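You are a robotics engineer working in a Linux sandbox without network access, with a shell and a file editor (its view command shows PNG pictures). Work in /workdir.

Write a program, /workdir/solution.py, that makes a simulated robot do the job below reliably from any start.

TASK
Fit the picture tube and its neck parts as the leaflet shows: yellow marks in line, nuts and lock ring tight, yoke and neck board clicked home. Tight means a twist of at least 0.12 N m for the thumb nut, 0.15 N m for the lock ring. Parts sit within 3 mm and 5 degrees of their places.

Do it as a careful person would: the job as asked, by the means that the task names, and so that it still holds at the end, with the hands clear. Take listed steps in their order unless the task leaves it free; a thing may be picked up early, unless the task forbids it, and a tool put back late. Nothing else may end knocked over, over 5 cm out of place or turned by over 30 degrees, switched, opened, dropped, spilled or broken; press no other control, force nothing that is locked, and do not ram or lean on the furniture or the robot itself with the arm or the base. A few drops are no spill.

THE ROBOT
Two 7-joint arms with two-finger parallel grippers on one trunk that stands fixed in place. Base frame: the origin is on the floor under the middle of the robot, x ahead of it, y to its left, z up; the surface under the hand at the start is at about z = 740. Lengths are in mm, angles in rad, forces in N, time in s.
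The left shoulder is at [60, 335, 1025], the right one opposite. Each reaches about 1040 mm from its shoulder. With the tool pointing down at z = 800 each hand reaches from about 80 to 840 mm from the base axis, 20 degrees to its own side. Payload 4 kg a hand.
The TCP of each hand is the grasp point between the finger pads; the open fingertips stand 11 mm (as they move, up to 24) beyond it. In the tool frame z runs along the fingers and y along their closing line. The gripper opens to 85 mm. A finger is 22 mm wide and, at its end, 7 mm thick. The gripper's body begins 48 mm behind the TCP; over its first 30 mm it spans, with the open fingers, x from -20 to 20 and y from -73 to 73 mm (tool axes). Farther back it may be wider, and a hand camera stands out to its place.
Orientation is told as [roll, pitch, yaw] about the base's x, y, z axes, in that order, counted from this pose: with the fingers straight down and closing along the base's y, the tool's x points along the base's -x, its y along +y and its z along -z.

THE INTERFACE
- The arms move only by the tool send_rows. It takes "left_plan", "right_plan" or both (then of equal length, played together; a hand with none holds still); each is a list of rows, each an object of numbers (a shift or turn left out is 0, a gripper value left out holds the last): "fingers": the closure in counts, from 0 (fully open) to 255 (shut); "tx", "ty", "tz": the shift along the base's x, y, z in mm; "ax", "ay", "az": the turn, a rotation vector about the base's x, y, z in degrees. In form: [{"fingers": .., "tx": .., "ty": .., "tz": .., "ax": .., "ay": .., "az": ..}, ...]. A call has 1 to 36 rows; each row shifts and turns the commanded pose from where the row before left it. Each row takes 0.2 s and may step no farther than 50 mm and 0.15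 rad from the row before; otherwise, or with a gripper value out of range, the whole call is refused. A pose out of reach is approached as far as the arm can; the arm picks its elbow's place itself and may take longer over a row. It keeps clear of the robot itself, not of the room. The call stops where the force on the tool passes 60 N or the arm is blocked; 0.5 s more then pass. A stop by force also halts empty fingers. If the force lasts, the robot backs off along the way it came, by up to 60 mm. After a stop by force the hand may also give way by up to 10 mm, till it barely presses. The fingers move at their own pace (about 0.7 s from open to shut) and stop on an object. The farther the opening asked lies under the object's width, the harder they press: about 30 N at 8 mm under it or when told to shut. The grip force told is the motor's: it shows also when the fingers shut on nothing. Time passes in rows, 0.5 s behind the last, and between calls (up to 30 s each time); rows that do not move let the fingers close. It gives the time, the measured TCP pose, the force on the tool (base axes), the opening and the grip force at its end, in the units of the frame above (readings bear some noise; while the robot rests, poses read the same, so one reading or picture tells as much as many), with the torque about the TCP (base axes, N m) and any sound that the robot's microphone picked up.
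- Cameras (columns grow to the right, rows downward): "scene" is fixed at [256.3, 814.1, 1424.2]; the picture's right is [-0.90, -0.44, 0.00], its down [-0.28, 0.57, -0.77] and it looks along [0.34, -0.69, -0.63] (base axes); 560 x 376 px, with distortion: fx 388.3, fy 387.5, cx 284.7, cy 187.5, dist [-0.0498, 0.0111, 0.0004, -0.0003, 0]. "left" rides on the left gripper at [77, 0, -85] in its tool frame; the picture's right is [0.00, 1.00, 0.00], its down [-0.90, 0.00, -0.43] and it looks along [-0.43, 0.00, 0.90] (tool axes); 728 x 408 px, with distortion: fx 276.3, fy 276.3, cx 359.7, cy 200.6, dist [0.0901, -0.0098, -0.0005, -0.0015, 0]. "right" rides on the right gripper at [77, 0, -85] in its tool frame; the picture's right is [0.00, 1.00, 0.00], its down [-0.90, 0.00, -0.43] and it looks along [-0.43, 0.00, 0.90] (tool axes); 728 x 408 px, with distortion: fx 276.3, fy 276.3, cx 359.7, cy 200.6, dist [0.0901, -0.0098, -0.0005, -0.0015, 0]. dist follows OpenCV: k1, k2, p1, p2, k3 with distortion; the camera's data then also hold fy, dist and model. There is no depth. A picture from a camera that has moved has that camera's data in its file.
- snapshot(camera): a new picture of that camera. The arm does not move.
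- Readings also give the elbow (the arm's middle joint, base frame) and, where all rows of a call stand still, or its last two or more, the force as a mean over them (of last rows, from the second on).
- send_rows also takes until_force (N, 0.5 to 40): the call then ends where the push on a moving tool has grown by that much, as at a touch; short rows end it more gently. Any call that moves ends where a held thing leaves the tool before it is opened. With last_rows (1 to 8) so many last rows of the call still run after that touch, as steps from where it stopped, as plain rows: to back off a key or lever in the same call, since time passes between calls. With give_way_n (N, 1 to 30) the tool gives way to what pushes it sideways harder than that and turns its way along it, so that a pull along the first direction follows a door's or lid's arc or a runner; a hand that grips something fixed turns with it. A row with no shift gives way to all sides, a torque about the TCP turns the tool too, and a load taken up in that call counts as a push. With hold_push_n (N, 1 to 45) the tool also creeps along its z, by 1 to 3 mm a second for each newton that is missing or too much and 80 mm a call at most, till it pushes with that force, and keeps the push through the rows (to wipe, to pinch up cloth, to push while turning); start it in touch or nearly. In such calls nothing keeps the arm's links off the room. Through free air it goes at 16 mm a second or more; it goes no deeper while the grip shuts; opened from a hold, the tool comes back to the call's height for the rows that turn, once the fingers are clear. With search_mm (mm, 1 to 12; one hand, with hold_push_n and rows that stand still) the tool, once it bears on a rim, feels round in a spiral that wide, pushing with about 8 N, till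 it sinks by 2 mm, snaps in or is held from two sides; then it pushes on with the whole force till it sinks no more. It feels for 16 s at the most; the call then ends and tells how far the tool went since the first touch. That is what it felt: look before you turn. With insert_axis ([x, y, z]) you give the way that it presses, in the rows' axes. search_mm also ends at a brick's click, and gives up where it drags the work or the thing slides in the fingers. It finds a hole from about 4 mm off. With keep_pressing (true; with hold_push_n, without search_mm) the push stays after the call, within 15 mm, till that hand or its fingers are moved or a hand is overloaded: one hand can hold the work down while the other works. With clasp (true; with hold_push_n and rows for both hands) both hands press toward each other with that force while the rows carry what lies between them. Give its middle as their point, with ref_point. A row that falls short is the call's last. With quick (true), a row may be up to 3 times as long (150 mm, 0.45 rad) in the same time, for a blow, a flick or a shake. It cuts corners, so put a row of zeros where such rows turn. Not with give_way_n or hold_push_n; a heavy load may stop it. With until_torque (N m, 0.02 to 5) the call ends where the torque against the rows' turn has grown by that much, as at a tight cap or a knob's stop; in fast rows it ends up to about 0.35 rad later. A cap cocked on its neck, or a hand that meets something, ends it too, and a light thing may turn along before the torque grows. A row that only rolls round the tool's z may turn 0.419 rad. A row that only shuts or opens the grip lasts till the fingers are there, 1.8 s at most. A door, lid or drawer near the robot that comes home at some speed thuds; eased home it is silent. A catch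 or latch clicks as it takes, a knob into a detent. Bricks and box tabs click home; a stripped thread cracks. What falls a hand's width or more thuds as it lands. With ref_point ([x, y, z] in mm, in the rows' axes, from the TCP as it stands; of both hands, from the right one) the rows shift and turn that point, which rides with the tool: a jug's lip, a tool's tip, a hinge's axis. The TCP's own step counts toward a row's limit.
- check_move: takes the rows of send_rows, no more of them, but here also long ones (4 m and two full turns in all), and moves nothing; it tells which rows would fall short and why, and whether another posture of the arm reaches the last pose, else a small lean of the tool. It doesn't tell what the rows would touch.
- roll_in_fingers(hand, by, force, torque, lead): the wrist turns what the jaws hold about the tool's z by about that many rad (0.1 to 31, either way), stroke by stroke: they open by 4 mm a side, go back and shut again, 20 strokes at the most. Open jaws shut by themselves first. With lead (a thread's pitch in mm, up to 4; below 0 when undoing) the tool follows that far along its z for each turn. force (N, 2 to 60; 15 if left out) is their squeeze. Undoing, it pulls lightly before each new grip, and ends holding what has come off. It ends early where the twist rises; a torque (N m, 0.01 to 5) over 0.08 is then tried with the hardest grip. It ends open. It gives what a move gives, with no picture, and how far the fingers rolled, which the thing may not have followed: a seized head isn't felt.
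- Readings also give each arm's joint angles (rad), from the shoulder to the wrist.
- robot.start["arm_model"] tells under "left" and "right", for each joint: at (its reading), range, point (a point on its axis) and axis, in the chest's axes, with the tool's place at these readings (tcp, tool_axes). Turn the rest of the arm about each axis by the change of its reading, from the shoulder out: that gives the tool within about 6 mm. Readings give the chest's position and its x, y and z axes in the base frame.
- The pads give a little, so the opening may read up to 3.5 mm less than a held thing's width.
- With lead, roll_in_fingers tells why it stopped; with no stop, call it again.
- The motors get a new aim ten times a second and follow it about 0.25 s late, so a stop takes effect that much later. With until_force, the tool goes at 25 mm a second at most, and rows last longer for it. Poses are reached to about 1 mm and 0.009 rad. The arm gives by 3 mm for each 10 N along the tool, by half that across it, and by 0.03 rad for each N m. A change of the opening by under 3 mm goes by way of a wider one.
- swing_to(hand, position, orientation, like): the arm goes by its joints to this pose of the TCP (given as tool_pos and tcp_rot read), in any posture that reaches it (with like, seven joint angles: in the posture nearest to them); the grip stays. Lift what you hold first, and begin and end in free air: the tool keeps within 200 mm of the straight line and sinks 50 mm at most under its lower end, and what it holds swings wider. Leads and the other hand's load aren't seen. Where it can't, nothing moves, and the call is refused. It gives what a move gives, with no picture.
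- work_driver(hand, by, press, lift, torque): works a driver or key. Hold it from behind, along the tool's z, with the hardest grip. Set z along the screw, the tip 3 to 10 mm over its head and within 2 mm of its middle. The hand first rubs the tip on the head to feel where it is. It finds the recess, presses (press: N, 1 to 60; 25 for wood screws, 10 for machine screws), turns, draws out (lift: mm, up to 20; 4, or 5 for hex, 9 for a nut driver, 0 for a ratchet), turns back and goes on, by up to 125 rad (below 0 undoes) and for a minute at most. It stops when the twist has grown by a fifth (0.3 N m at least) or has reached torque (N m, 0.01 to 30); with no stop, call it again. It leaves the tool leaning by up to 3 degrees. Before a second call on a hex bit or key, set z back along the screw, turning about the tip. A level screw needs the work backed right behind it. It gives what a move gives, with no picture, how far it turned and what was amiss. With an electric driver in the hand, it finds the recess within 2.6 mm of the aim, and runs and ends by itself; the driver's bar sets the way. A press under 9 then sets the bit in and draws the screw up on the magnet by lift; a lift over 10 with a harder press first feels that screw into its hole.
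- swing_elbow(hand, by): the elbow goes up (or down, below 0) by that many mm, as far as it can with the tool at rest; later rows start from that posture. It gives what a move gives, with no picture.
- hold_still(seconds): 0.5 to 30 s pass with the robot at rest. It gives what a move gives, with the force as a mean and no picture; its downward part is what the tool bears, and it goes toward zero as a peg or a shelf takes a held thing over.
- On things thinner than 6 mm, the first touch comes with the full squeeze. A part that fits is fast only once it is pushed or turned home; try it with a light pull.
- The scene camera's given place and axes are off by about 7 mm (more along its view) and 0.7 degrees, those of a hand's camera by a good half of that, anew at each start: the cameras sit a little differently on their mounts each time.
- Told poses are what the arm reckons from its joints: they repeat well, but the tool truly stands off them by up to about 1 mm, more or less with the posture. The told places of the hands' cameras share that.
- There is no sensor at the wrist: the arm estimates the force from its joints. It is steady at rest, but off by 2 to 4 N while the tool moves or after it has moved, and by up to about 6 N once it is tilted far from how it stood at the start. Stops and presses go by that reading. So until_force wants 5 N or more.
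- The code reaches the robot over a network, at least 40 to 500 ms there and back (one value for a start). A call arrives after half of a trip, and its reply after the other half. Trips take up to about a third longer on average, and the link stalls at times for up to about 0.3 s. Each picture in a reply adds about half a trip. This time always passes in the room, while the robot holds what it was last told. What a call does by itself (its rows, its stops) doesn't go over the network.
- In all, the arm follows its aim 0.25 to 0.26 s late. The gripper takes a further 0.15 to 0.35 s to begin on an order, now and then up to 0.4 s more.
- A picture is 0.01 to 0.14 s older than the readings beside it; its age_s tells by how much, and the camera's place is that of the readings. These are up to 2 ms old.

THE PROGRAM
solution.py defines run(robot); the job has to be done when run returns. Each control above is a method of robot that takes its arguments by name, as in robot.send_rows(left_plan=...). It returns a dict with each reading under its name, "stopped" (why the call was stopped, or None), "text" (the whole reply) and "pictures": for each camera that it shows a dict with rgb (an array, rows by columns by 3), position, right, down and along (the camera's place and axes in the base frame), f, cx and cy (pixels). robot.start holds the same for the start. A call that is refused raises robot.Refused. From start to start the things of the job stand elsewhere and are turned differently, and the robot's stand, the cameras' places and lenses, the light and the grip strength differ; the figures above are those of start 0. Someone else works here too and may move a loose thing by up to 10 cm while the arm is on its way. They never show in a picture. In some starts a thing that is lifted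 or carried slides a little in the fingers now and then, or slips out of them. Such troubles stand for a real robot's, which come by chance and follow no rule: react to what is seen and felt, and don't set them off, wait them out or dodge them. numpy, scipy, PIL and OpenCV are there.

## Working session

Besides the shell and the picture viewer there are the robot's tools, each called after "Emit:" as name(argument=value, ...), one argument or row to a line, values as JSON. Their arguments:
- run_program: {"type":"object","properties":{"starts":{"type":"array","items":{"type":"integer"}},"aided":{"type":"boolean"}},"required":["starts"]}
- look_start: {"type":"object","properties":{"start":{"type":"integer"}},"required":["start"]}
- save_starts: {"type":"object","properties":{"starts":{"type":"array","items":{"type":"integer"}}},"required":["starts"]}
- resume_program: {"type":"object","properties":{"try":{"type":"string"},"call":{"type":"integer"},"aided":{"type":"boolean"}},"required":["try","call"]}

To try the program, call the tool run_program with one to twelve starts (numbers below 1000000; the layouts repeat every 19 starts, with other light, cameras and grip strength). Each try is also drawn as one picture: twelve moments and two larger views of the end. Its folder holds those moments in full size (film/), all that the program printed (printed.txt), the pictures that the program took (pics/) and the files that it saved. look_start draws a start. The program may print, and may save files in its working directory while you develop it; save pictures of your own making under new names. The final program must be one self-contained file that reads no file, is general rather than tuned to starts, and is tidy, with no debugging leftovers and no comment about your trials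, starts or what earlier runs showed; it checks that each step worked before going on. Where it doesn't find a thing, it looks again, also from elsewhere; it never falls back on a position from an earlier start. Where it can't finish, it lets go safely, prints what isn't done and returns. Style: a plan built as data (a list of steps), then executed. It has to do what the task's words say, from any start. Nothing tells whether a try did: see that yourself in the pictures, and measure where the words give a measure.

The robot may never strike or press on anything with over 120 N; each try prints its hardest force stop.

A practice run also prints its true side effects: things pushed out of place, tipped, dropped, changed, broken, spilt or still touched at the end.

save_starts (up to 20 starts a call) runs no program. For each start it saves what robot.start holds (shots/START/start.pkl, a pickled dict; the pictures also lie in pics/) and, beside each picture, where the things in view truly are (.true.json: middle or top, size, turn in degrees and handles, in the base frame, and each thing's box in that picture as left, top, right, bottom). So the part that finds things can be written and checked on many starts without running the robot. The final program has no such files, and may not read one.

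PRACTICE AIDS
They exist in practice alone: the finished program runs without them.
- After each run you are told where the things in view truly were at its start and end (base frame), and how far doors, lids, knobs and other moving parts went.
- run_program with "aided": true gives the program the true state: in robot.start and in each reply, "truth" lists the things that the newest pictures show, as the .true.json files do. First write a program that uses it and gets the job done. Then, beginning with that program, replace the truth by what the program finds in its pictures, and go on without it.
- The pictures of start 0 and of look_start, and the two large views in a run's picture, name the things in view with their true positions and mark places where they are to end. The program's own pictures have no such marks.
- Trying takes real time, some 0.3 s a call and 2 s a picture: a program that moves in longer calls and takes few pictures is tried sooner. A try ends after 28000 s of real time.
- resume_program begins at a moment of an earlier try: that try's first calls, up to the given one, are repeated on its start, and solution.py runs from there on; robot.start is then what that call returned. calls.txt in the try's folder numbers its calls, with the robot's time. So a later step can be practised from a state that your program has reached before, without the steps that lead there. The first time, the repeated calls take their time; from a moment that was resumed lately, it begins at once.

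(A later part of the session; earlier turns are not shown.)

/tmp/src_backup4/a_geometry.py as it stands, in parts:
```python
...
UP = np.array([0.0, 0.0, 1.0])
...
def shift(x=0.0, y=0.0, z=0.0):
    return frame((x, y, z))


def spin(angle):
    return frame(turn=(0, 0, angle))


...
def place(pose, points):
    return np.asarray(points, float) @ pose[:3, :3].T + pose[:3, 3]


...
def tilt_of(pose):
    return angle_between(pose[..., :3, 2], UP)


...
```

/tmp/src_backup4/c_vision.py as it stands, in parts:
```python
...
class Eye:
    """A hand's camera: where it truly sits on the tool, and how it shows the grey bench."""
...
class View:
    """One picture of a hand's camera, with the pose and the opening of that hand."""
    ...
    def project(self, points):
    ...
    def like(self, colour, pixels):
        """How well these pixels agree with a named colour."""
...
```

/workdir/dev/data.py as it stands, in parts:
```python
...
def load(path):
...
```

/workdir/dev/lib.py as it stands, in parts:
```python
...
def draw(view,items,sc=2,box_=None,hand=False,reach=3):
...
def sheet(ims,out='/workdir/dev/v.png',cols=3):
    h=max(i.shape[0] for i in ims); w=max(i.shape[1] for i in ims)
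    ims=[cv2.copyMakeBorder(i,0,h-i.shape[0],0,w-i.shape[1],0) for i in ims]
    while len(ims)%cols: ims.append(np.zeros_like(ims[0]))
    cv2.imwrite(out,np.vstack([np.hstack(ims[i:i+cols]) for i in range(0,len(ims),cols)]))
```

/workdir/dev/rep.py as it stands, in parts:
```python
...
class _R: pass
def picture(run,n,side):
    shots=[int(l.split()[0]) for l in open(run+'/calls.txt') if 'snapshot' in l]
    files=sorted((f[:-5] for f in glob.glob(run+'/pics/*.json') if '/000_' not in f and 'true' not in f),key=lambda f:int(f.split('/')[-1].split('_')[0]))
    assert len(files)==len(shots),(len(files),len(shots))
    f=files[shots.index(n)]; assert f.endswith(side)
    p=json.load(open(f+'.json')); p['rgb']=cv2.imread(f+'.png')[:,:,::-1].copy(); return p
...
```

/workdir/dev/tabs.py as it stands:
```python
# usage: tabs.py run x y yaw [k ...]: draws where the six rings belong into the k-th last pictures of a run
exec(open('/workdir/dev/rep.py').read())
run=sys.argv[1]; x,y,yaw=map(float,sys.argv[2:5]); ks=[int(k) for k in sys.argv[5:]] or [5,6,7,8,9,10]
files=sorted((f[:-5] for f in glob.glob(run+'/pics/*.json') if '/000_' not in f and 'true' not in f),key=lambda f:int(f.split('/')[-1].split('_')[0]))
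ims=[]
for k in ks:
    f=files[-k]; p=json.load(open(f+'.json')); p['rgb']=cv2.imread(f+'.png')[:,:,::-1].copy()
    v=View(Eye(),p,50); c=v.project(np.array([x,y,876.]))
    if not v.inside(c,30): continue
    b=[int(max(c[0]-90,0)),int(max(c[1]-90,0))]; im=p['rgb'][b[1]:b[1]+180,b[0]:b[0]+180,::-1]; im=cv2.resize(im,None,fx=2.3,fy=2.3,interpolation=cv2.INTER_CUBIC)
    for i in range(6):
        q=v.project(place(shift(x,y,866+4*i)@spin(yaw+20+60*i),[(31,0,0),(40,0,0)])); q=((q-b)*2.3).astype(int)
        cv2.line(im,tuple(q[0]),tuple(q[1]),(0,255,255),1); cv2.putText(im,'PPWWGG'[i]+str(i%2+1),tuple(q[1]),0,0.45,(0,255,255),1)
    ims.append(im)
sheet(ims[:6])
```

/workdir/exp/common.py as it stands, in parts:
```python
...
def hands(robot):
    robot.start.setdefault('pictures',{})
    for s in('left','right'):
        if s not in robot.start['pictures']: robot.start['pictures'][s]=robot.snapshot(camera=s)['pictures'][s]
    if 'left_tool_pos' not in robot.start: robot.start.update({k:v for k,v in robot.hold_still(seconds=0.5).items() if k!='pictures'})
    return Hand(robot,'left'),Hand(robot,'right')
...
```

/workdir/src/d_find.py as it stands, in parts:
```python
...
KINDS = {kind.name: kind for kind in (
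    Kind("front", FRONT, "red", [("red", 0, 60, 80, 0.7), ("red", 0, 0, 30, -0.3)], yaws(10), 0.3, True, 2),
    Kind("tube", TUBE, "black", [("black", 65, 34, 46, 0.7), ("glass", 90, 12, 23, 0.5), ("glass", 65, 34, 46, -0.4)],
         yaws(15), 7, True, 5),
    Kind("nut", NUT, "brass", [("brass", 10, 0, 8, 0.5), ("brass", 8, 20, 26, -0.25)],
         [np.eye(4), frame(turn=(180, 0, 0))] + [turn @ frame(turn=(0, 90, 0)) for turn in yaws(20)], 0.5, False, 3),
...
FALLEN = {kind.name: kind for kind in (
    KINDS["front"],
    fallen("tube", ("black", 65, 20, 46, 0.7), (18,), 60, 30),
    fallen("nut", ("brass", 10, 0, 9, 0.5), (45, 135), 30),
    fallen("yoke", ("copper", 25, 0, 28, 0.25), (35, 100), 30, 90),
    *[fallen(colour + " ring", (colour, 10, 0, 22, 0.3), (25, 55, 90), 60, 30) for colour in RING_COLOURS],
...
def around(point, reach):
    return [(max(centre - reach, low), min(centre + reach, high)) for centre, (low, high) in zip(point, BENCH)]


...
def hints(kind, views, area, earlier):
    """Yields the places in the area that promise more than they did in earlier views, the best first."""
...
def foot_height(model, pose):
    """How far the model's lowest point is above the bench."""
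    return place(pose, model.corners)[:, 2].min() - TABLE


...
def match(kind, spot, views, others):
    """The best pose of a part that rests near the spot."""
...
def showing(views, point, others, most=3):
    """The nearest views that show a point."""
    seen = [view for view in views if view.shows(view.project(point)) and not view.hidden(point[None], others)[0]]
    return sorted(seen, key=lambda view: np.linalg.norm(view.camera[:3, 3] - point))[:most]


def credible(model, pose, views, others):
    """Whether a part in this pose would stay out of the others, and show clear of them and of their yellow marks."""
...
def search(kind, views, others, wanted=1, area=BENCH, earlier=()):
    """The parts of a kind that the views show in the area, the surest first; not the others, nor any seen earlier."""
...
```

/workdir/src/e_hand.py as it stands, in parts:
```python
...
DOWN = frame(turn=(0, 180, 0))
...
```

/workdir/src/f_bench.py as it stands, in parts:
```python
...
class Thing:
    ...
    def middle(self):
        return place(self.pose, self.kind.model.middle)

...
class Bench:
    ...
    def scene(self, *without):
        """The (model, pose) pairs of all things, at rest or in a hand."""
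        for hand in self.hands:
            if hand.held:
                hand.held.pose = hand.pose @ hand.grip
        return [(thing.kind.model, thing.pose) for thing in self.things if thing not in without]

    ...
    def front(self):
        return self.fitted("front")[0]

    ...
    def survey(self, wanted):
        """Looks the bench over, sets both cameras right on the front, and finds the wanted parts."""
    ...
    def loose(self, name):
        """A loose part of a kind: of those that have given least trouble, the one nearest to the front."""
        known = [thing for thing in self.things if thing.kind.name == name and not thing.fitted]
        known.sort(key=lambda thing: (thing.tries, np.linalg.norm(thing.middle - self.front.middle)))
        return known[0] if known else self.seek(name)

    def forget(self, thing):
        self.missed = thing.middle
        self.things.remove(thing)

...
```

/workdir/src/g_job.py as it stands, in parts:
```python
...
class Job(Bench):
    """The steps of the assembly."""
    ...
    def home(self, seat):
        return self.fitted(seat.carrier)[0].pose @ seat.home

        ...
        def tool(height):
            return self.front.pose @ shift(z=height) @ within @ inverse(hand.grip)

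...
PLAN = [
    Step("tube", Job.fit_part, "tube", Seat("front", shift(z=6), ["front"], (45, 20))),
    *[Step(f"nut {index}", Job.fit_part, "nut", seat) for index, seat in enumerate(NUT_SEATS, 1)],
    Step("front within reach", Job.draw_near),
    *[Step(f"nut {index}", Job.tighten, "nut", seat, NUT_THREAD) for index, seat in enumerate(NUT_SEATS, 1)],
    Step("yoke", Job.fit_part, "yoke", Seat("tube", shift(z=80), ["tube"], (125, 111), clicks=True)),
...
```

View /workdir/dev/v.png

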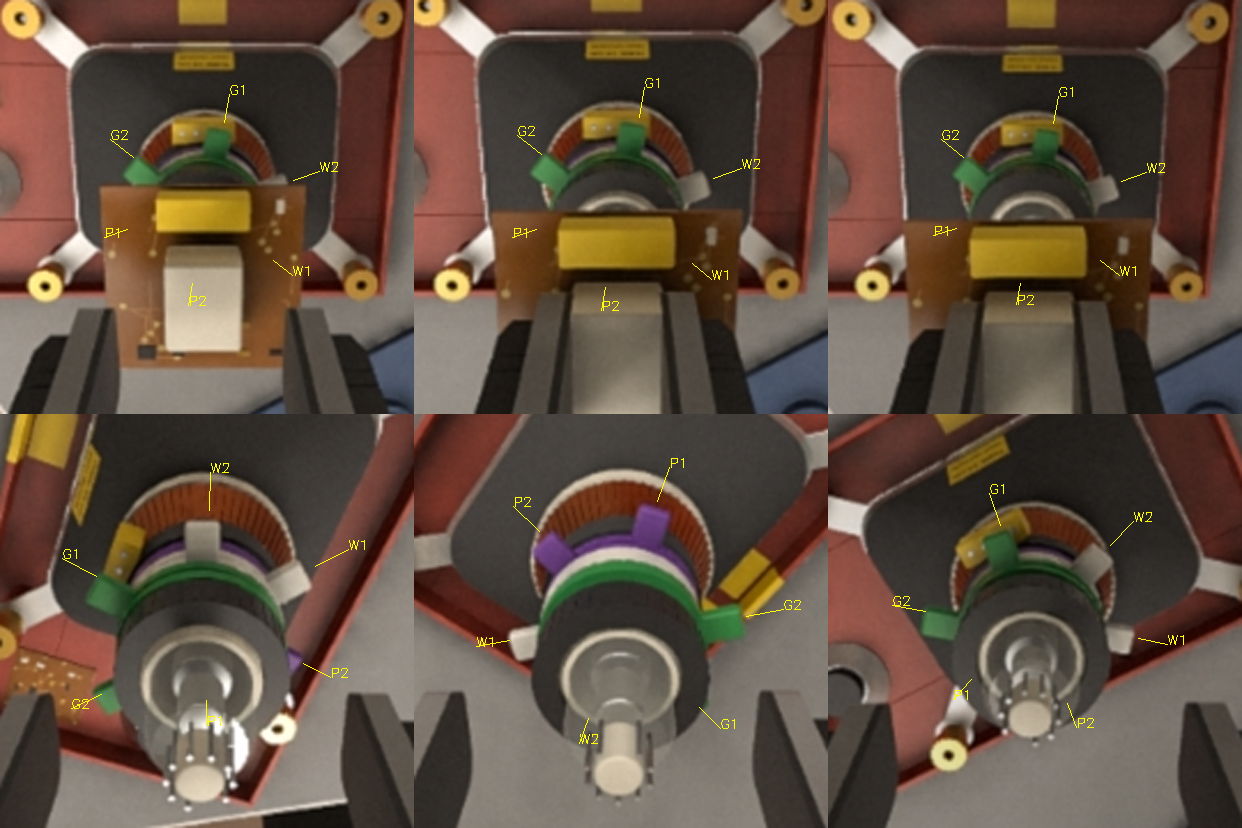

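Emit:
run_program(
  starts=[96,97,98,99,100,101],
)

```text
start 96: the program ran to its end; ended at 1255 s after 549 calls; force stops 0; side effects: none; picture: runs/032_start96/film.png
truly, at the start (base frame, mm): television front middle [748.0, 35.0, 760.0], turned 68.0 degrees; picture tube middle [740.0, 337.0, 846.0], turned 45.0 degrees; purple magnet ring middle [591.0, -206.0, 758.0], turned 80.0 degrees; purple magnet ring middle [649.0, -304.0, 758.0], turned -100.0 degrees; white magnet ring middle [530.0, -206.0, 758.0], turned 92.0 degrees; white magnet ring middle [590.0, -304.0, 758.0], turned -88.0 degrees; green magnet ring middle [531.0, -304.0, 758.0], turned -76.0 degrees; green magnet ring middle [649.0, -206.0, 758.0], turned 104.0 degrees; thumb nut middle [516.0, 14.0, 749.0], turned 32.0 degrees; thumb nut middle [593.0, 118.0, 749.0], turned 163.0 degrees; thumb nut middle [506.0, 173.0, 749.0], turned -63.0 degrees; thumb nut middle [542.0, 59.0, 749.0], turned -58.0 degrees; deflection yoke middle [639.0, -385.0, 777.0], turned -18.0 degrees; lock ring middle [735.0, -357.0, 751.0], turned 105.0 degrees; neck board middle [551.0, -40.0, 754.0], turned 174.0 degrees; ring board middle [660.0, -255.0, 749.0], turned -90.0 degrees
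truly, at the end (base frame, mm): television front middle [649.0, 73.0, 760.0], turned 68.0 degrees; picture tube middle [641.0, 50.0, 839.0], turned 68.0 degrees; purple magnet ring middle [641.0, 54.0, 864.0], turned 86.0 degrees; purple magnet ring middle [638.0, 52.0, 868.0], turned 146.0 degrees; white magnet ring middle [637.0, 48.0, 872.0], turned -151.0 degrees; white magnet ring middle [641.0, 46.0, 876.0], turned -92.0 degrees; green magnet ring middle [645.0, 51.0, 884.0], turned 27.0 degrees; green magnet ring middle [645.0, 47.0, 880.0], turned -33.0 degrees; thumb nut middle [729.0, 100.0, 777.0], turned 85.0 degrees; thumb nut middle [611.0, 148.0, 777.0], turned 146.0 degrees; thumb nut middle [550.0, 0.0, 777.0], turned -114.0 degrees; thumb nut middle [669.0, -48.0, 777.0], turned -104.0 degrees; deflection yoke middle [641.0, 50.0, 863.0], turned 67.0 degrees; lock ring middle [641.0, 50.0, 892.0], turned 123.0 degrees; neck board middle [641.0, 50.0, 936.0], turned 68.0 degrees; pilot bulb middle [750.0, 510.0, 765.0], turned -90.0 degrees
front within reach: the front didn't slide as far as it should
Done.

start 97: the program ran to its end; ended at 1290 s after 478 calls; force stops 0; side effects: none; picture: runs/032_start97/film.png
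truly, at the start (base frame, mm): television front middle [578.0, -117.0, 760.0], turned 1.0 degrees; picture tube middle [677.0, 304.0, 846.0], turned -24.0 degrees; purple magnet ring middle [491.0, -256.0, 758.0], turned 80.0 degrees; purple magnet ring middle [549.0, -354.0, 758.0], turned -100.0 degrees; white magnet ring middle [430.0, -256.0, 758.0], turned 92.0 degrees; white magnet ring middle [490.0, -354.0, 758.0], turned -88.0 degrees; green magnet ring middle [431.0, -354.0, 758.0], turned -76.0 degrees; green magnet ring middle [549.0, -256.0, 758.0], turned 104.0 degrees; thumb nut middle [674.0, 183.0, 757.0], turned -156.0 degrees; thumb nut middle [647.0, 4.0, 749.0], turned 139.0 degrees; thumb nut middle [585.0, 64.0, 749.0], turned -83.0 degrees; thumb nut middle [379.0, 170.0, 749.0], turned -47.0 degrees; deflection yoke middle [640.0, -467.0, 777.0], turned -129.0 degrees; lock ring middle [514.0, 65.0, 746.0], turned 101.0 degrees; neck board middle [686.0, -309.0, 762.0], turned -101.0 degrees; pilot bulb middle [650.0, 460.0, 765.0], turned -90.0 degrees
truly, at the end (base frame, mm): television front middle [576.0, -117.0, 760.0], turned 0.0 degrees; picture tube middle [551.0, -118.0, 839.0], turned 1.0 degrees; purple magnet ring middle [556.0, -117.0, 864.0], turned 20.0 degrees; purple magnet ring middle [553.0, -114.0, 868.0], turned 80.0 degrees; white magnet ring middle [548.0, -115.0, 872.0], turned 140.0 degrees; white magnet ring middle [547.0, -119.0, 876.0], turned -160.0 degrees; green magnet ring middle [555.0, -121.0, 884.0], turned -40.0 degrees; green magnet ring middle [551.0, -123.0, 880.0], turned -100.0 degrees; thumb nut middle [632.0, -181.0, 777.0], turned 177.0 degrees; thumb nut middle [631.0, -53.0, 777.0],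 turned 103.0 degrees; thumb nut middle [472.0, -182.0, 777.0], turned -123.0 degrees; thumb nut middle [471.0, -54.0, 777.0], turned -86.0 degrees; deflection yoke middle [551.0, -118.0, 863.0], turned 0.0 degrees; lock ring middle [551.0, -118.0, 892.0], turned 83.0 degrees; neck board middle [551.0, -118.0, 936.0], turned 1.0 degrees; pilot bulb middle [650.0, 460.0, 765.0], turned -90.0 degrees
Done.

start 98: the program ran to its end; ended at 1482 s after 582 calls; force stops 0; side effects: none; picture: runs/032_start98/film.png
truly, at the start (base frame, mm): television front middle [625.0, 13.0, 760.0], turned 91.0 degrees; picture tube middle [655.0, 347.0, 846.0], turned -60.0 degrees; purple magnet ring middle [541.0, -206.0, 758.0], turned 80.0 degrees; purple magnet ring middle [599.0, -304.0, 758.0], turned -100.0 degrees; white magnet ring middle [480.0, -206.0, 758.0], turned 92.0 degrees; white magnet ring middle [540.0, -304.0, 758.0], turned -88.0 degrees; green magnet ring middle [481.0, -304.0, 758.0], turned -76.0 degrees; green magnet ring middle [599.0, -206.0, 758.0], turned 104.0 degrees; thumb nut middle [504.0, 61.0, 749.0], turned -69.0 degrees; thumb nut middle [486.0, -66.0, 749.0], turned 26.0 degrees; thumb nut middle [470.0, 355.0, 747.0], turned 108.0 degrees; thumb nut middle [744.0, 32.0, 749.0], turned 48.0 degrees; deflection yoke middle [705.0, -384.0, 777.0], turned -107.0 degrees; lock ring middle [819.0, -166.0, 746.0], turned -2.0 degrees; neck board middle [780.0, -63.0, 754.0], turned -110.0 degrees; tube board middle [624.0, 278.0, 747.0], turned -89.0 degrees
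truly, at the end (base frame, mm): television front middle [623.0, 12.0, 760.0], turned 90.0 degrees; picture tube middle [625.0, -13.0, 839.0], turned 90.0 degrees; purple magnet ring middle [623.0, -9.0, 864.0], turned 110.0 degrees; purple magnet ring middle [620.0, -12.0, 868.0], turned 170.0 degrees; white magnet ring middle [622.0, -17.0, 872.0], turned -130.0 degrees; green magnet ring middle [628.0, -9.0, 884.0], turned 49.0 degrees; green magnet ring middle [629.0, -14.0, 880.0], turned -10.0 degrees; thumb nut middle [688.0, -92.0, 777.0], turned -114.0 degrees; thumb nut middle [687.0, 68.0, 777.0], turned 3.0 degrees; thumb nut middle [560.0, -93.0, 777.0], turned -109.0 degrees; thumb nut middle [559.0, 67.0, 777.0], turned -1.0 degrees; deflection yoke middle [625.0, -13.0, 863.0], turned 90.0 degrees; lock ring middle [625.0, -13.0, 892.0], turned 2.0 degrees; neck board middle [625.0, -13.0, 936.0], turned 90.0 degrees; pilot bulb middle [700.0, 510.0, 765.0], turned -90.0 degrees; red plug middle [697.0, -618.0, 745.0], turned -85.0 degrees
nut 4: the fingers met something beside the nut
nut 4: the fingers met something beside the nut
nut 4: the fingers didn't close on the nut
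nut 4: the fingers didn't close on the nut
nut 4: no hand can get at the nut
Done.

start 99: the program ran to its end; ended at 1376 s after 508 calls; force stops 0; side effects: none; picture: runs/032_start99/film.png
truly, at the start (base frame, mm): television front middle [520.0, 30.0, 760.0], turned -89.0 degrees; picture tube middle [572.0, 307.0, 846.0], turned -78.0 degrees; purple magnet ring middle [387.0, -216.0, 758.0], turned 83.0 degrees; purple magnet ring middle [451.0, -312.0, 758.0], turned -97.0 degrees; white magnet ring middle [326.0, -220.0, 758.0], turned 95.0 degrees; white magnet ring middle [392.0, -315.0, 758.0], turned -85.0 degrees; green magnet ring middle [333.0, -319.0, 758.0], turned -73.0 degrees; green magnet ring middle [445.0, -213.0, 758.0], turned 107.0 degrees; thumb nut middle [321.0, 295.0, 749.0], turned 8.0 degrees; thumb nut middle [367.0, 124.0, 749.0], turned -51.0 degrees; thumb nut middle [392.0, 30.0, 749.0], turned 24.0 degrees; thumb nut middle [420.0, 210.0, 757.0], turned -32.0 degrees; deflection yoke middle [546.0, -216.0, 785.0], turned -14.0 degrees; lock ring middle [652.0, -46.0, 746.0], turned 42.0 degrees; neck board middle [581.0, -337.0, 762.0], turned 28.0 degrees; red loom middle [570.0, -536.0, 743.0]
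truly, at the end (base frame, mm): television front middle [520.0, 31.0, 760.0], turned -89.0 degrees; picture tube middle [520.0, 56.0, 839.0], turned -89.0 degrees; purple magnet ring middle [521.0, 52.0, 864.0], turned -70.0 degrees; green magnet ring middle [517.0, 53.0, 884.0], turned -131.0 degrees; green magnet ring middle [516.0, 57.0, 880.0], turned 169.0 degrees; thumb nut middle [582.0, 136.0, 777.0], turned -46.0 degrees; thumb nut middle [454.0, 135.0, 777.0], turned -84.0 degrees; thumb nut middle [584.0, -24.0, 777.0], turned -18.0 degrees; thumb nut middle [456.0, -25.0, 777.0], turned -101.0 degrees; deflection yoke middle [520.0, 56.0, 863.0], turned -88.0 degrees; lock ring middle [520.0, 56.0, 892.0], turned 38.0 degrees; neck board middle [520.0, 56.0, 936.0], turned -89.0 degrees; pilot bulb middle [550.0, 510.0, 765.0], turned -90.0 degrees; control knob middle [595.0, 510.0, 756.0], turned -40.0 degrees; control knob middle [597.0, 555.0, 756.0], turned -125.0 degrees; red loom middle [570.0, -536.0, 743.0]
Done.

start 100: the program ran to its end; ended at 1909 s after 610 calls; force stops 0; side effects: none; picture: runs/032_start100/film.png
truly, at the start (base frame, mm): television front middle [568.0, -23.0, 760.0], turned 83.0 degrees; picture tube middle [586.0, 323.0, 844.0], turned -18.0 degrees; purple magnet ring middle [445.0, -252.0, 758.0], turned 79.0 degrees; purple magnet ring middle [502.0, -351.0, 758.0], turned -101.0 degrees; white magnet ring middle [384.0, -251.0, 758.0], turned 91.0 degrees; white magnet ring middle [443.0, -351.0, 758.0], turned -89.0 degrees; green magnet ring middle [384.0, -350.0, 758.0], turned -77.0 degrees; green magnet ring middle [503.0, -253.0, 758.0], turned 103.0 degrees; thumb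 nut middle [420.0, 42.0, 749.0], turned -27.0 degrees; thumb nut middle [433.0, 99.0, 749.0], turned 166.0 degrees; thumb nut middle [410.0, -17.0, 749.0], turned 99.0 degrees; thumb nut middle [440.0, 373.0, 749.0], turned -95.0 degrees; deflection yoke middle [590.0, -223.0, 785.0], turned -31.0 degrees; lock ring middle [708.0, -77.0, 746.0], turned -106.0 degrees; neck board middle [546.0, -441.0, 754.0], turned -47.0 degrees; tube board middle [520.0, 230.0, 747.0], turned -90.0 degrees
truly, at the end (base frame, mm): television front middle [566.0, -22.0, 760.0], turned 83.0 degrees; picture tube middle [563.0, -47.0, 839.0], turned 84.0 degrees; green magnet ring middle [384.0, -350.0, 758.0], turned -77.0 degrees; green magnet ring middle [503.0, -253.0, 758.0], turned 103.0 degrees; thumb nut middle [509.0, 40.0, 777.0], turned 30.0 degrees; neck board middle [546.0, -441.0, 754.0], turned -47.0 degrees; pilot bulb middle [600.0, 460.0, 765.0], turned -90.0 degrees; control knob middle [647.0, 505.0, 756.0], turned -125.0 degrees; control knob middle [645.0, 460.0, 756.0], turned -40.0 degrees; control knob middle [645.0, 550.0, 756.0], turned -70.0 degrees; red loom middle [620.0, -586.0, 743.0]; smoothing capacitor middle [697.0, 535.0, 778.0], turned -90.0 degrees; fuse cap middle [697.0, 470.0, 761.0], turned -90.0 degrees; ring board middle [514.0, -302.0, 749.0], turned -91.0 degrees; fittings board middle [675.0, 505.0, 750.0], turned -90.0 degrees; red plug middle [597.0, -668.0, 745.0], turned -85.0 degrees
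nut 4: the nut slipped from the fingers
purple ring 1: the purple ring slipped from the fingers
white ring 1: the white ring slipped from the fingers
white ring 2: the white ring slipped from the fingers
white ring 2: the white ring can't be made out well enough
white ring 2: the fingers didn't close on the white ring
white ring 2: the white ring can't be made out well enough
white ring 2: the white ring can't be made out well enough
white ring 2: the fingers didn't close on the white ring
white ring 2: the fingers didn't close on the white ring
white ring 2: the white ring can't be made out well enough
white ring 2: the fingers didn't close on the white ring
white ring 2: the fingers didn't close on the white ring
Not done: white ring 2 (fit_part), green ring 1 (fit_part), green ring 2 (fit_part), lock ring (fit_part), lock ring (tighten), neck board (fit_part)

start 101: the program ran to its end; ended at 1126 s after 472 calls; force stops 0; side effects: none; picture: runs/032_start101/film.png
truly, at the start (base frame, mm): television front middle [426.0, -107.0, 760.0], turned 93.0 degrees; picture tube middle [536.0, 230.0, 846.0], turned -78.0 degrees; purple magnet ring middle [391.0, -306.0, 758.0], turned 80.0 degrees; purple magnet ring middle [449.0, -404.0, 758.0], turned -100.0 degrees; white magnet ring middle [330.0, -306.0, 758.0], turned 92.0 degrees; white magnet ring middle [390.0, -404.0, 758.0], turned -88.0 degrees; green magnet ring middle [331.0, -404.0, 758.0], turned -76.0 degrees; green magnet ring middle [449.0, -306.0, 758.0], turned 104.0 degrees; thumb nut middle [356.0, 99.0, 747.0], turned 100.0 degrees; thumb nut middle [405.0, 289.0, 757.0], turned -170.0 degrees; thumb nut middle [423.0, 54.0, 749.0], turned -78.0 degrees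; thumb nut middle [641.0, 32.0, 749.0], turned 156.0 degrees; deflection yoke middle [622.0, -209.0, 777.0], turned -180.0 degrees; lock ring middle [467.0, -482.0, 746.0], turned -160.0 degrees; neck board middle [567.0, -465.0, 754.0], turned -20.0 degrees; ring board middle [460.0, -355.0, 749.0], turned -90.0 degrees
truly, at the end (base frame, mm): television front middle [423.0, -105.0, 760.0], turned 94.0 degrees; picture tube middle [425.0, -131.0, 839.0], turned 94.0 degrees; purple magnet ring middle [424.0, -127.0, 864.0], turned 113.0 degrees; white magnet ring middle [423.0, -134.0, 872.0], turned -127.0 degrees; white magnet ring middle [427.0, -136.0, 876.0], turned -67.0 degrees; green magnet ring middle [429.0, -127.0, 884.0], turned 53.0 degrees; green magnet ring middle [430.0, -132.0, 880.0], turned -7.0 degrees; thumb nut middle [494.0, -206.0, 777.0], turned 96.0 degrees; thumb nut middle [366.0, -214.0, 777.0], turned 96.0 degrees; thumb nut middle [356.0, -54.0, 777.0], turned -127.0 degrees; thumb nut middle [484.0, -46.0, 777.0], turned 106.0 degrees; deflection yoke middle [425.0, -131.0, 863.0], turned 94.0 degrees; lock ring middle [425.0, -131.0, 892.0], turned -129.0 degrees; neck board middle [425.0, -131.0, 936.0], turned 94.0 degrees; pilot bulb middle [550.0, 410.0, 765.0], turned -90.0 degrees; control knob middle [595.0, 500.0, 756.0], turned -70.0 degrees
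Done.
```

```bash
cd /workdir; python3 dev/tabs.py runs/032_start98 625 -13 90 6 7 8; cp dev/v.png /tmp/a.png; python3 dev/tabs.py runs/032_start99 520 56 -89 6 7 8; cp dev/v.png /tmp/b.png; python3 dev/tabs.py runs/032_start101 425 -131 94 6 7 8; python3 -c "
import cv2,numpy as np
ims=[cv2.imread(p) for p in ('/tmp/a.png','/tmp/b.png','/workdir/dev/v.png')]
cv2.imwrite('/workdir/dev/v.png',cv2.resize(np.vstack(ims),None,fx=0.85,fy=0.85,interpolation=cv2.INTER_AREA))"; ls runs/032_start100/pics/*.png | wc -l; grep snapshot runs/032_start100/calls.txt | tail -75 | awk '{printf "%s(%s) ",$1,$2}'
```

```text
154
411(1093.0) 417(1110.4) 420(1116.1) 427(1127.0) 429(1132.5) 431(1136.1) 439(1148.2) 441(1154.5) 443(1173.1) 445(1189.6) 447(1199.8) 449(1209.9) 451(1225.9) 453(1233.0) 455(1244.5) 457(1249.4) 459(1256.2) 461(1265.3) 463(1272.0) 471(1288.1) 473(1291.8) 475(1295.5) 477(1305.1) 479(1320.0) 481(1328.6) 483(1340.2) 485(1352.4) 487(1365.0) 489(1375.6) 491(1388.0) 493(1393.8) 495(1407.4) 497(1417.8) 499(1428.5) 501(1443.1) 503(1457.5) 505(1467.6) 507(1479.6) 509(1487.6) 511(1497.9) 513(1508.6) 515(1514.1) 517(1527.9) 519(1534.2) 526(1550.4) 528(1554.1) 530(1557.5) 532(1563.1) 534(1577.0) 536(1586.7) 538(1603.0) 540(1614.3) 542(1618.2) 544(1623.0) 553(1637.5) 555(1650.5) 557(1659.8) 559(1674.6) 561(1684.1) 564(1700.8) 566(1714.0) 568(1726.5) 572(1754.2) 574(1766.3) 582(1781.6) 584(1785.0) 586(1788.5) 588(1797.1) 590(1813.1) 592(1830.9) 594(1849.1) 596(1862.5) 598(1871.8) 600(1885.8) 602(1892.0) 
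```

View /workdir/dev/v.png

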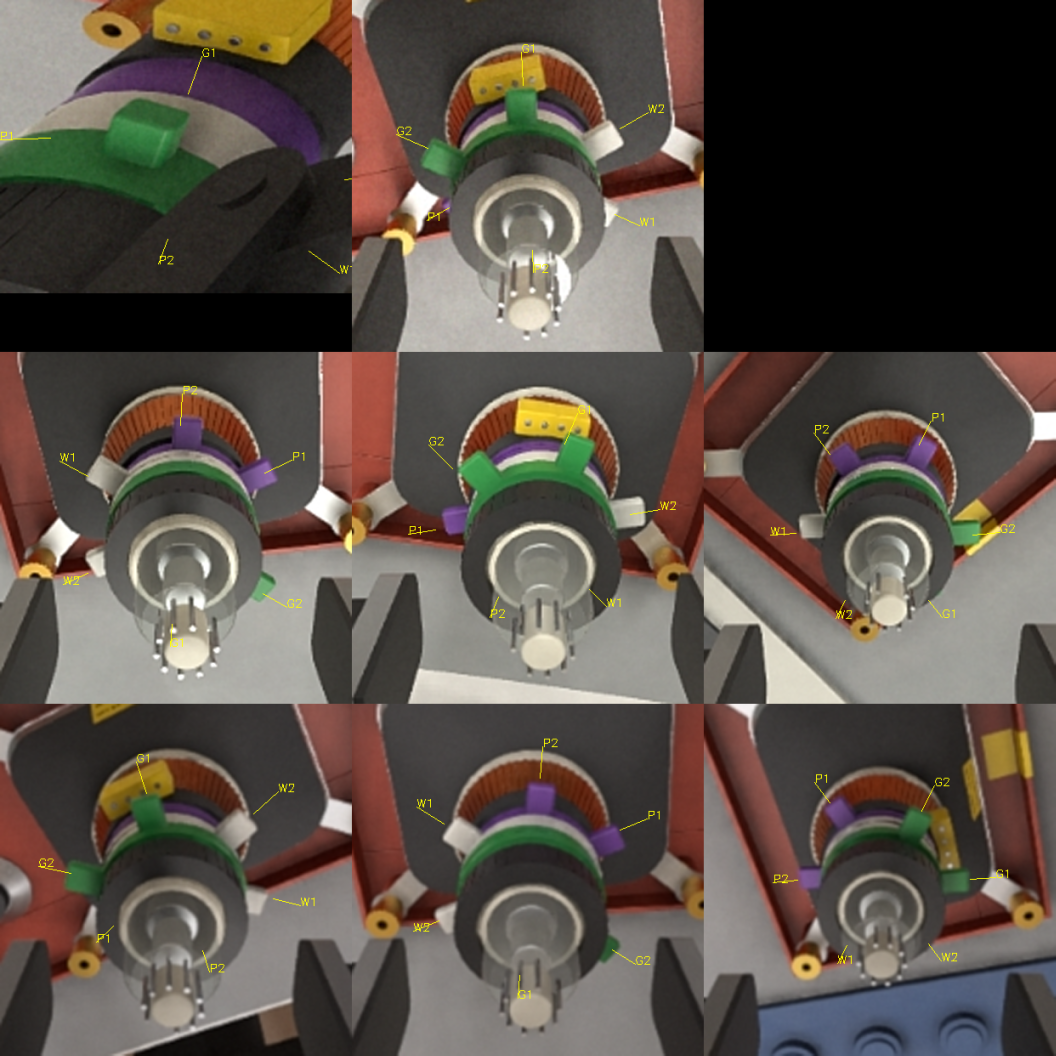

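View /workdir/runs/032_start100/film.png

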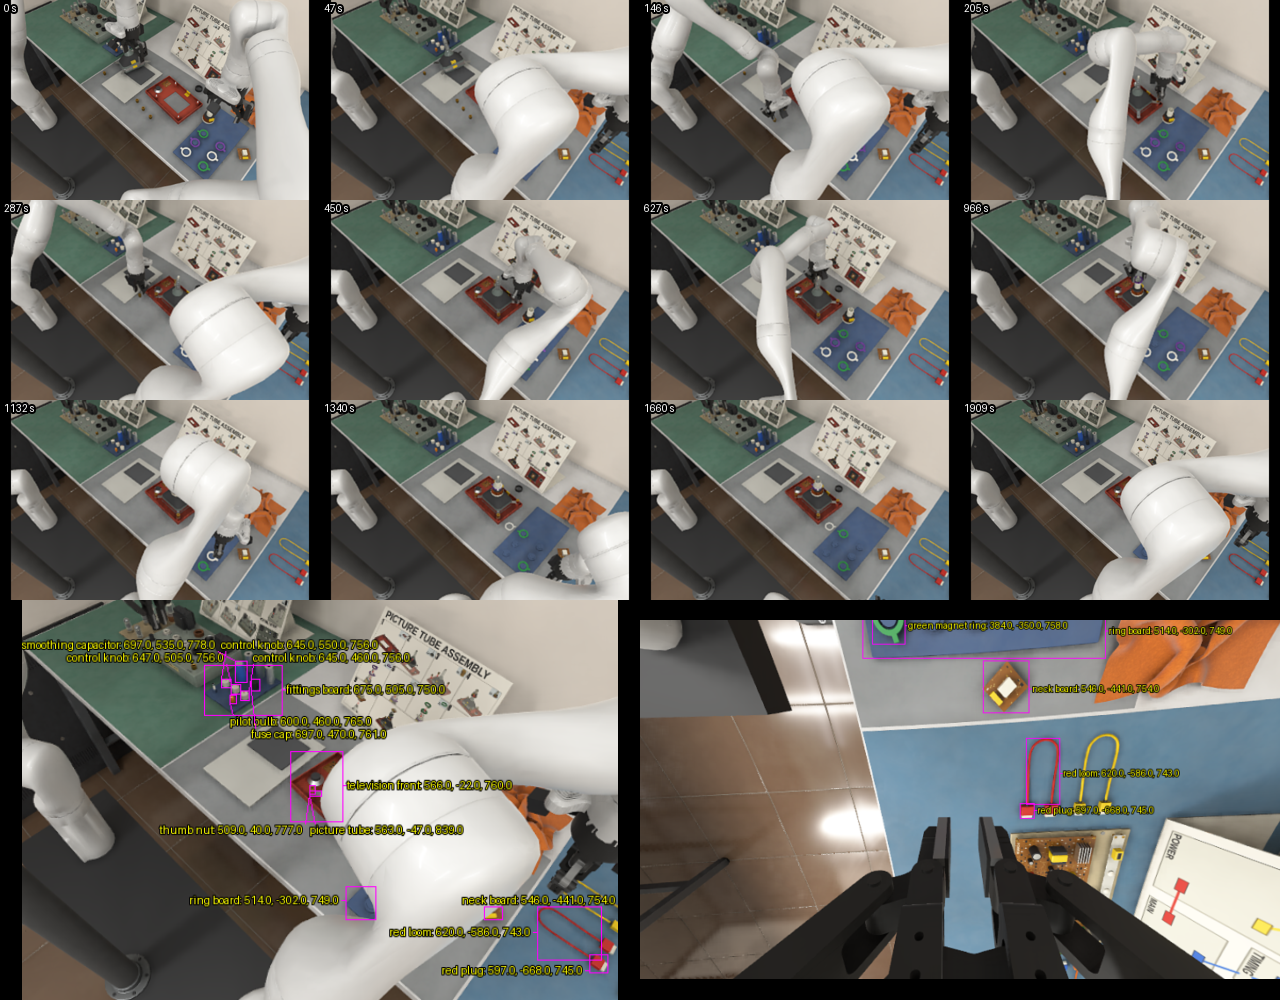

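```bash
cd /workdir; cat > /tmp/t2.py <<'EOF'
exec(open('/workdir/dev/rep.py').read())
run='runs/032_start100'
shots=[int(l.split()[0]) for l in open(run+'/calls.txt') if 'snapshot' in l]
files=sorted((f[:-5] for f in glob.glob(run+'/pics/*.json') if '/000_' not in f and 'true' not in f),key=lambda f:int(f.split('/')[-1].split('_')[0]))
ims=[]
for n,f in zip(shots,files):
    if n<429: continue
    p=json.load(open(f+'.json')); p['rgb']=cv2.imread(f+'.png')[:,:,::-1].copy(); v=View(Eye(),p,50)
    print(n,f.split('_')[-1][0],v.tool[:3,3].round(),round(tilt_of(v.tool@DOWN)),end=' | ')
    if n in map(int,sys.argv[1:]):
        im=cv2.resize(p['rgb'][:,:,::-1],None,fx=0.58,fy=0.58,interpolation=cv2.INTER_AREA); cv2.putText(im,str(n),(5,20),0,0.7,(0,255,255),2); ims.append(im)
sheet(ims)
EOF
python3 /tmp/t2.py 439 441 443 445 447 449 451 453 455 457 459 463
```

```text
429 r [ 440. -351.  863.] 0 | 431 r [ 441. -346.  792.] 0 | 439 r [ 507. -186. 1021.] 0 | 441 r [ 507. -181. 1021.] 0 | 443 r [ 393. -389.  898.] 0 | 445 r [ 344. -319.  833.] 41 | 447 r [ 336. -434.  817.] 21 | 449 r [ 424. -480.  827.] 61 | 451 r [ 380. -465.  845.] 46 | 453 r [ 400. -388.  794.] 62 | 455 r [ 402. -291.  792.] 65 | 457 r [ 399. -293.  787.] 66 | 459 r [ 381. -285.  864.] 0 | 461 r [ 369. -406.  822.] 8 | 463 r [ 370. -385.  824.] 48 | 471 r [ 556.  -26. 1090.] 0 | 473 r [ 556.  -27. 1090.] 0 | 475 r [ 558.  -27. 1090.] 0 | 477 r [ 378. -380.  893.] 0 | 479 r [ 299. -263.  835.] 49 | 481 r [ 286. -275.  820.] 42 | 483 r [ 412. -445.  796.] 15 | 485 r [ 365. -406.  799.] 54 | 487 r [ 333. -377.  848.] 47 | 489 r [ 353. -320.  834.] 53 | 491 r [ 353. -458.  801.] 13 | 493 r [ 351. -467.  881.] 0 | 495 r [ 340. -314.  825.] 31 | 497 r [ 347. -368.  836.] 28 | 499 r [ 378. -387.  897.] 0 | 501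 r [ 342. -330.  828.] 29 | 503 r [ 324. -436.  813.] 50 | 505 r [ 380. -488.  806.] 39 | 507 r [ 394. -366.  809.] 54 | 509 r [ 377. -391.  881.] 0 | 511 r [ 360. -310.  823.] 36 | 513 r [ 364. -412.  813.] 46 | 515 r [ 359. -396.  807.] 49 | 517 r [ 413. -441.  808.] 17 | 519 r [ 365. -359.  816.] 54 | 526 r [ 557.  -27. 1089.] 0 | 528 r [ 556.  -28. 1091.] 0 | 530 r [ 558.  -27. 1091.] 0 | 532 r [ 376. -396.  884.] 0 | 534 r [ 350. -310.  820.] 33 | 536 r [ 363. -234.  829.] 39 | 538 r [ 366. -310.  829.] 43 | 540 r [ 371. -365.  827.] 40 | 542 r [ 374. -366.  830.] 40 | 544 r [ 373. -336.  825.] 49 | 553 r [ 382. -356.  892.] 0 | 555 r [ 379. -492.  817.] 47 | 557 r [ 313. -495.  823.] 44 | 559 r [ 336. -547.  825.] 55 | 561 r [ 365. -507.  827.] 65 | 564 l [ 286. -286.  888.] 0 | 566 l [ 271. -326.  828.] 48 | 568 l [ 318. -299.  830.] 34 | 572 r [ 382. -290.  891.] 0 | 574 r [ 323. -406.  843.] 53 | 582 r [ 557.  -26. 1089.] 0 | 584 r [ 557.  -28. 1090.] 0 | 586 r [ 557.  -27. 1090.] 0 | 588 r [ 377. -391.  887.] 0 | 590 r [ 320. -345.  822.] 45 | 592 r [ 320. -314.  824.] 47 | 594 r [ 328. -180.  837.] 33 | 596 r [ 322. -274.  841.] 19 | 598 r [ 313. -274.  820.] 43 | 600 r [ 328. -242.  841.] 53 | 602 r [ 315. -186.  826.] 41 | 
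```

View /workdir/dev/v.png

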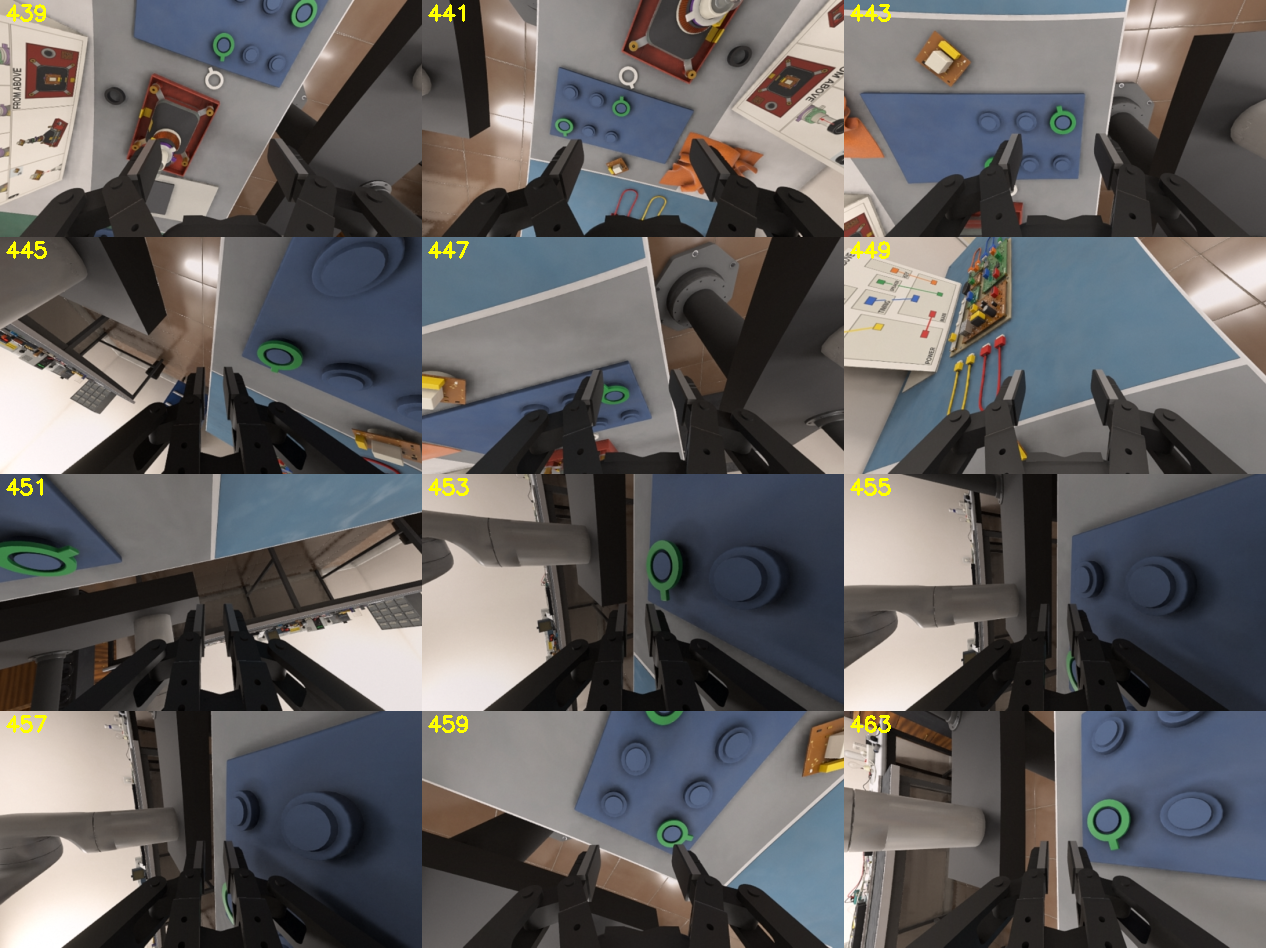

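```bash
cd /workdir; cat dev/ts.py | head -40; cat runs/032_start100/pics/$(ls runs/032_start100/pics | grep json | tail -1) | head -c 600; ls runs/032_start100/pics | head -8
```

```text
exec(open('/workdir/dev/rep.py').read())
wanted=[s.part for s in PLAN if s.action is Job.fit_part]
for run in sys.argv[1:]:
    st=states(run)[0]; job=restore(run,st); old=job.things[1:]; job.things=job.things[:1]; t0=time.process_time(); out=[]
    for name in sorted(set(wanted), key=lambda name: -KINDS[name].model.radius):
        job.spot(name, job.overview, wanted.count(name))
    for t in job.things[1:]:
        d=min([np.linalg.norm(t.middle-o.middle) for o in old if o.kind is t.kind],default=999)
        if d>3: out.append((t.kind.name,t.middle.round(),round(d)))
    print(run[5:],len(old),len(job.things)-1,out,'%.0fs'%(time.process_time()-t0),flush=True)
{"position": [322.3, -72.3, 841.8], "right": [0.9854, -0.038, -0.166], "down": [0.1347, -0.422, 0.8965], "along": [-0.1041, -0.9058, -0.4107], "f": 276.3, "cx": 359.7, "cy": 200.6, "fy": 276.3, "dist": [0.0901, -0.0098, -0.0005, -0.0015, 0], "model": "radial", "age_s": 0.021}000_left.json
000_left.png
000_right.json
000_right.png
000_scene.json
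000_scene.png
007_right.json
007_right.png
```

```bash
cd /workdir; cat > dev/plain.py <<'EOF'
# offline survey for runs without the hook
exec(open('/workdir/dev/rep.py').read())
def shots_of(run): return [int(l.split()[0]) for l in open(run+'/calls.txt') if 'snapshot' in l]
def surveyed(run):
    start=pickle.load(open(sorted(glob.glob('/workdir/shots/*/start.pkl'))[0],'rb'))
    R=_R(); R.start=start; job=Job(R); order=iter(shots_of(run))
    for H in job.hands:
        def move(*g,gap=None,H=H,**k):
            H.pose=g[-1]
            if gap: H.gap=gap+0.2*(gap<85)
        H.move=move; H.swing=move; H.settle=lambda *a,**k:None
        def look(H=H):
            n=next(order); v=View(H.eye,picture(run,n,H.side),H.gap); v.n=n; return v
        H.look=look
    job.take=lambda h:h
    job.survey([s.part for s in PLAN if s.action is Job.fit_part])
    def view(n,side,gap):
        v=View(job.hands[side=='left'].eye,picture(run,n,side),gap); v.n=n; return v
    job.view=view
    return job
def assemble(job,upto,front=None):
    """takes the parts of the steps before the label as fitted"""
    if front is not None: job.front.pose=front
    for s in PLAN:
        if s.label==upto: break
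        if s.action is Job.fit_part:
            t=job.loose(s.part); t.pose=job.home(s.seat); t.fitted=True; job.seated[s.label]=t
def show(f,kind): return '%s t%.0f s%.2f c%.2f e%.2f'%(place(f.pose,kind.model.middle).round(),tilt_of(f.pose),f.score,f.colours,f.edges)
EOF
cat > /tmp/t3.py <<'EOF'
exec(open('/workdir/dev/plain.py').read())
run='runs/032_start100'; job=surveyed(run)
for t in job.things: print(t.kind.name,t.middle.round(),round(tilt_of(t.pose)))
assemble(job,'white ring 2',shift(563.3,-47,740)@spin(83.4)); job.forget(job.loose('white ring'))
views=[job.view(441,'right',85),job.view(439,'right',85)]
at_=np.array([507,-183.]); name='white ring'
print('usual',[show(f,KINDS[name]) for f in search(KINDS[name],views,job.scene(),area=around(at_,220))])
fs=search(FALLEN[name],views,job.scene(),area=around(at_,220),earlier=job.overview)
print('fallen',[show(f,KINDS[name]) for f in fs])
ims=[draw(v,[(KINDS[name].model,f.pose)],300) for f in fs[:3] for v in views]
sheet(ims,cols=4)
EOF
python3 /tmp/t3.py
```

```text
front [566. -23. 759.] 0
tube [587. 323. 844.] 13
yoke [ 589. -220.  789.] 0
neck board [ 544. -440.  754.] 0
purple ring [ 500. -351.  759.] 0
purple ring [ 443. -253.  756.] 0
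green ring [ 502. -255.  755.] 0
green ring [ 382. -350.  759.] 0
white ring [ 382. -252.  756.] 0
white ring [ 441. -351.  758.] 9
lock ring [706. -77. 746.] 0
nut [441. 373. 749.] 0
nut [434.  99. 749.] 0
nut [408. -17. 749.] 0
nut [421.  42. 749.] 0
usual []
fallen ['[507. -92. 778.] t94 s0.68 c0.81 e0.67', '[ 389. -401.  764.] t69 s0.58 c0.70 e0.65', '[ 698. -315.  765.] t99 s0.57 c0.57 e1.00']
```

View /workdir/dev/v.png

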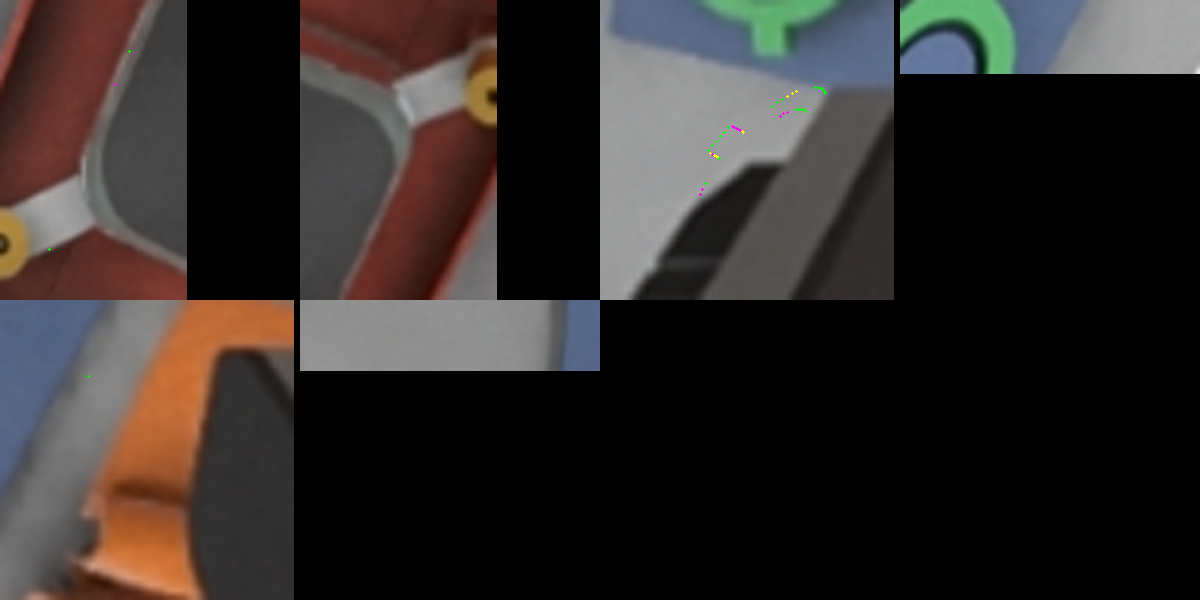

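```bash
cd /workdir; cat > /tmp/t3.py <<'EOF'
exec(open('/workdir/dev/plain.py').read())
run='runs/032_start100'; job=surveyed(run)
assemble(job,'white ring 2',shift(563.3,-47,740)@spin(83.4)); job.forget(job.loose('white ring'))
views=[job.view(441,'right',85),job.view(439,'right',85)]
at_=np.array([507,-183.]); name='white ring'; kind=KINDS[name]
print(job.hands[0].eye.grey)
hs=list(itertools.islice(hints(kind,views,around(at_,220),()),10)); print(np.array(hs))
ims=[]
for h in hs:
    if np.linalg.norm(h[:2]-at_)<60:
        near=showing(views,h+2*UP,job.scene()); f=match(kind,h,near,job.scene()); print(h,len(near),show(f,kind),foot_height(kind.model,f.pose),credible(kind.model,f.pose,near,job.scene()))
        ims+=[draw(v,[(kind.model,f.pose)],300) for v in views]
for v in views:
    c=v.project(np.array([515,-195,744.])).astype(int); v.like('white',np.zeros((1,2)))
    sl=np.s_[max(c[1]-60,0):c[1]+60,c[0]-60:c[0]+60]
    ims+=[cv2.resize(v.image[sl][:,:,::-1].astype(np.uint8),(300,300)),cv2.resize(np.dstack([v.maps['white'][sl]]*3),(300,300))]
    print((v.image[sl]/v.eye.grey).max(axis=2)[60,::3].round(2))
sheet(ims,cols=4)
EOF
python3 /tmp/t3.py
```

```text
[131.39 127.26 124.76]
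[[ 702.  -308.   744. ]
 [ 699.5 -275.5  744. ]
 [ 567.    19.5  744. ]
 [ 584.5   -5.5  744. ]
 [ 294.5  -20.5  744. ]
 [ 297.  -100.5  744. ]
 [ 709.5 -325.5  744. ]
 [ 324.5  -83.   744. ]
 [ 532.    34.5  744. ]
 [ 542.  -403.   744. ]]
[0.95 0.96 0.95 0.93 0.93 0.76 0.51 0.61 0.66 0.67 0.72 0.75 0.73 0.69 1.52 1.68 1.65 1.66 1.64 1.67 0.93 0.83 0.94 1.   1.   1.01 1.01 1.01 1.01 1.02 1.02 1.01 1.   1.   0.98 0.99 1.   0.98 0.97
 0.95]
[0.97 0.97 0.99 0.99 1.01 1.01 1.02 1.03 1.03 1.05 1.06 1.05 1.07 1.05 1.06 1.05 1.05 1.04 0.99 0.84 0.85 1.7  1.7  1.7  1.7  1.7  1.67 0.88 0.79 0.8  0.79 0.74 0.72 0.75 0.79 0.84 0.95 0.98 0.97
 0.99]
```

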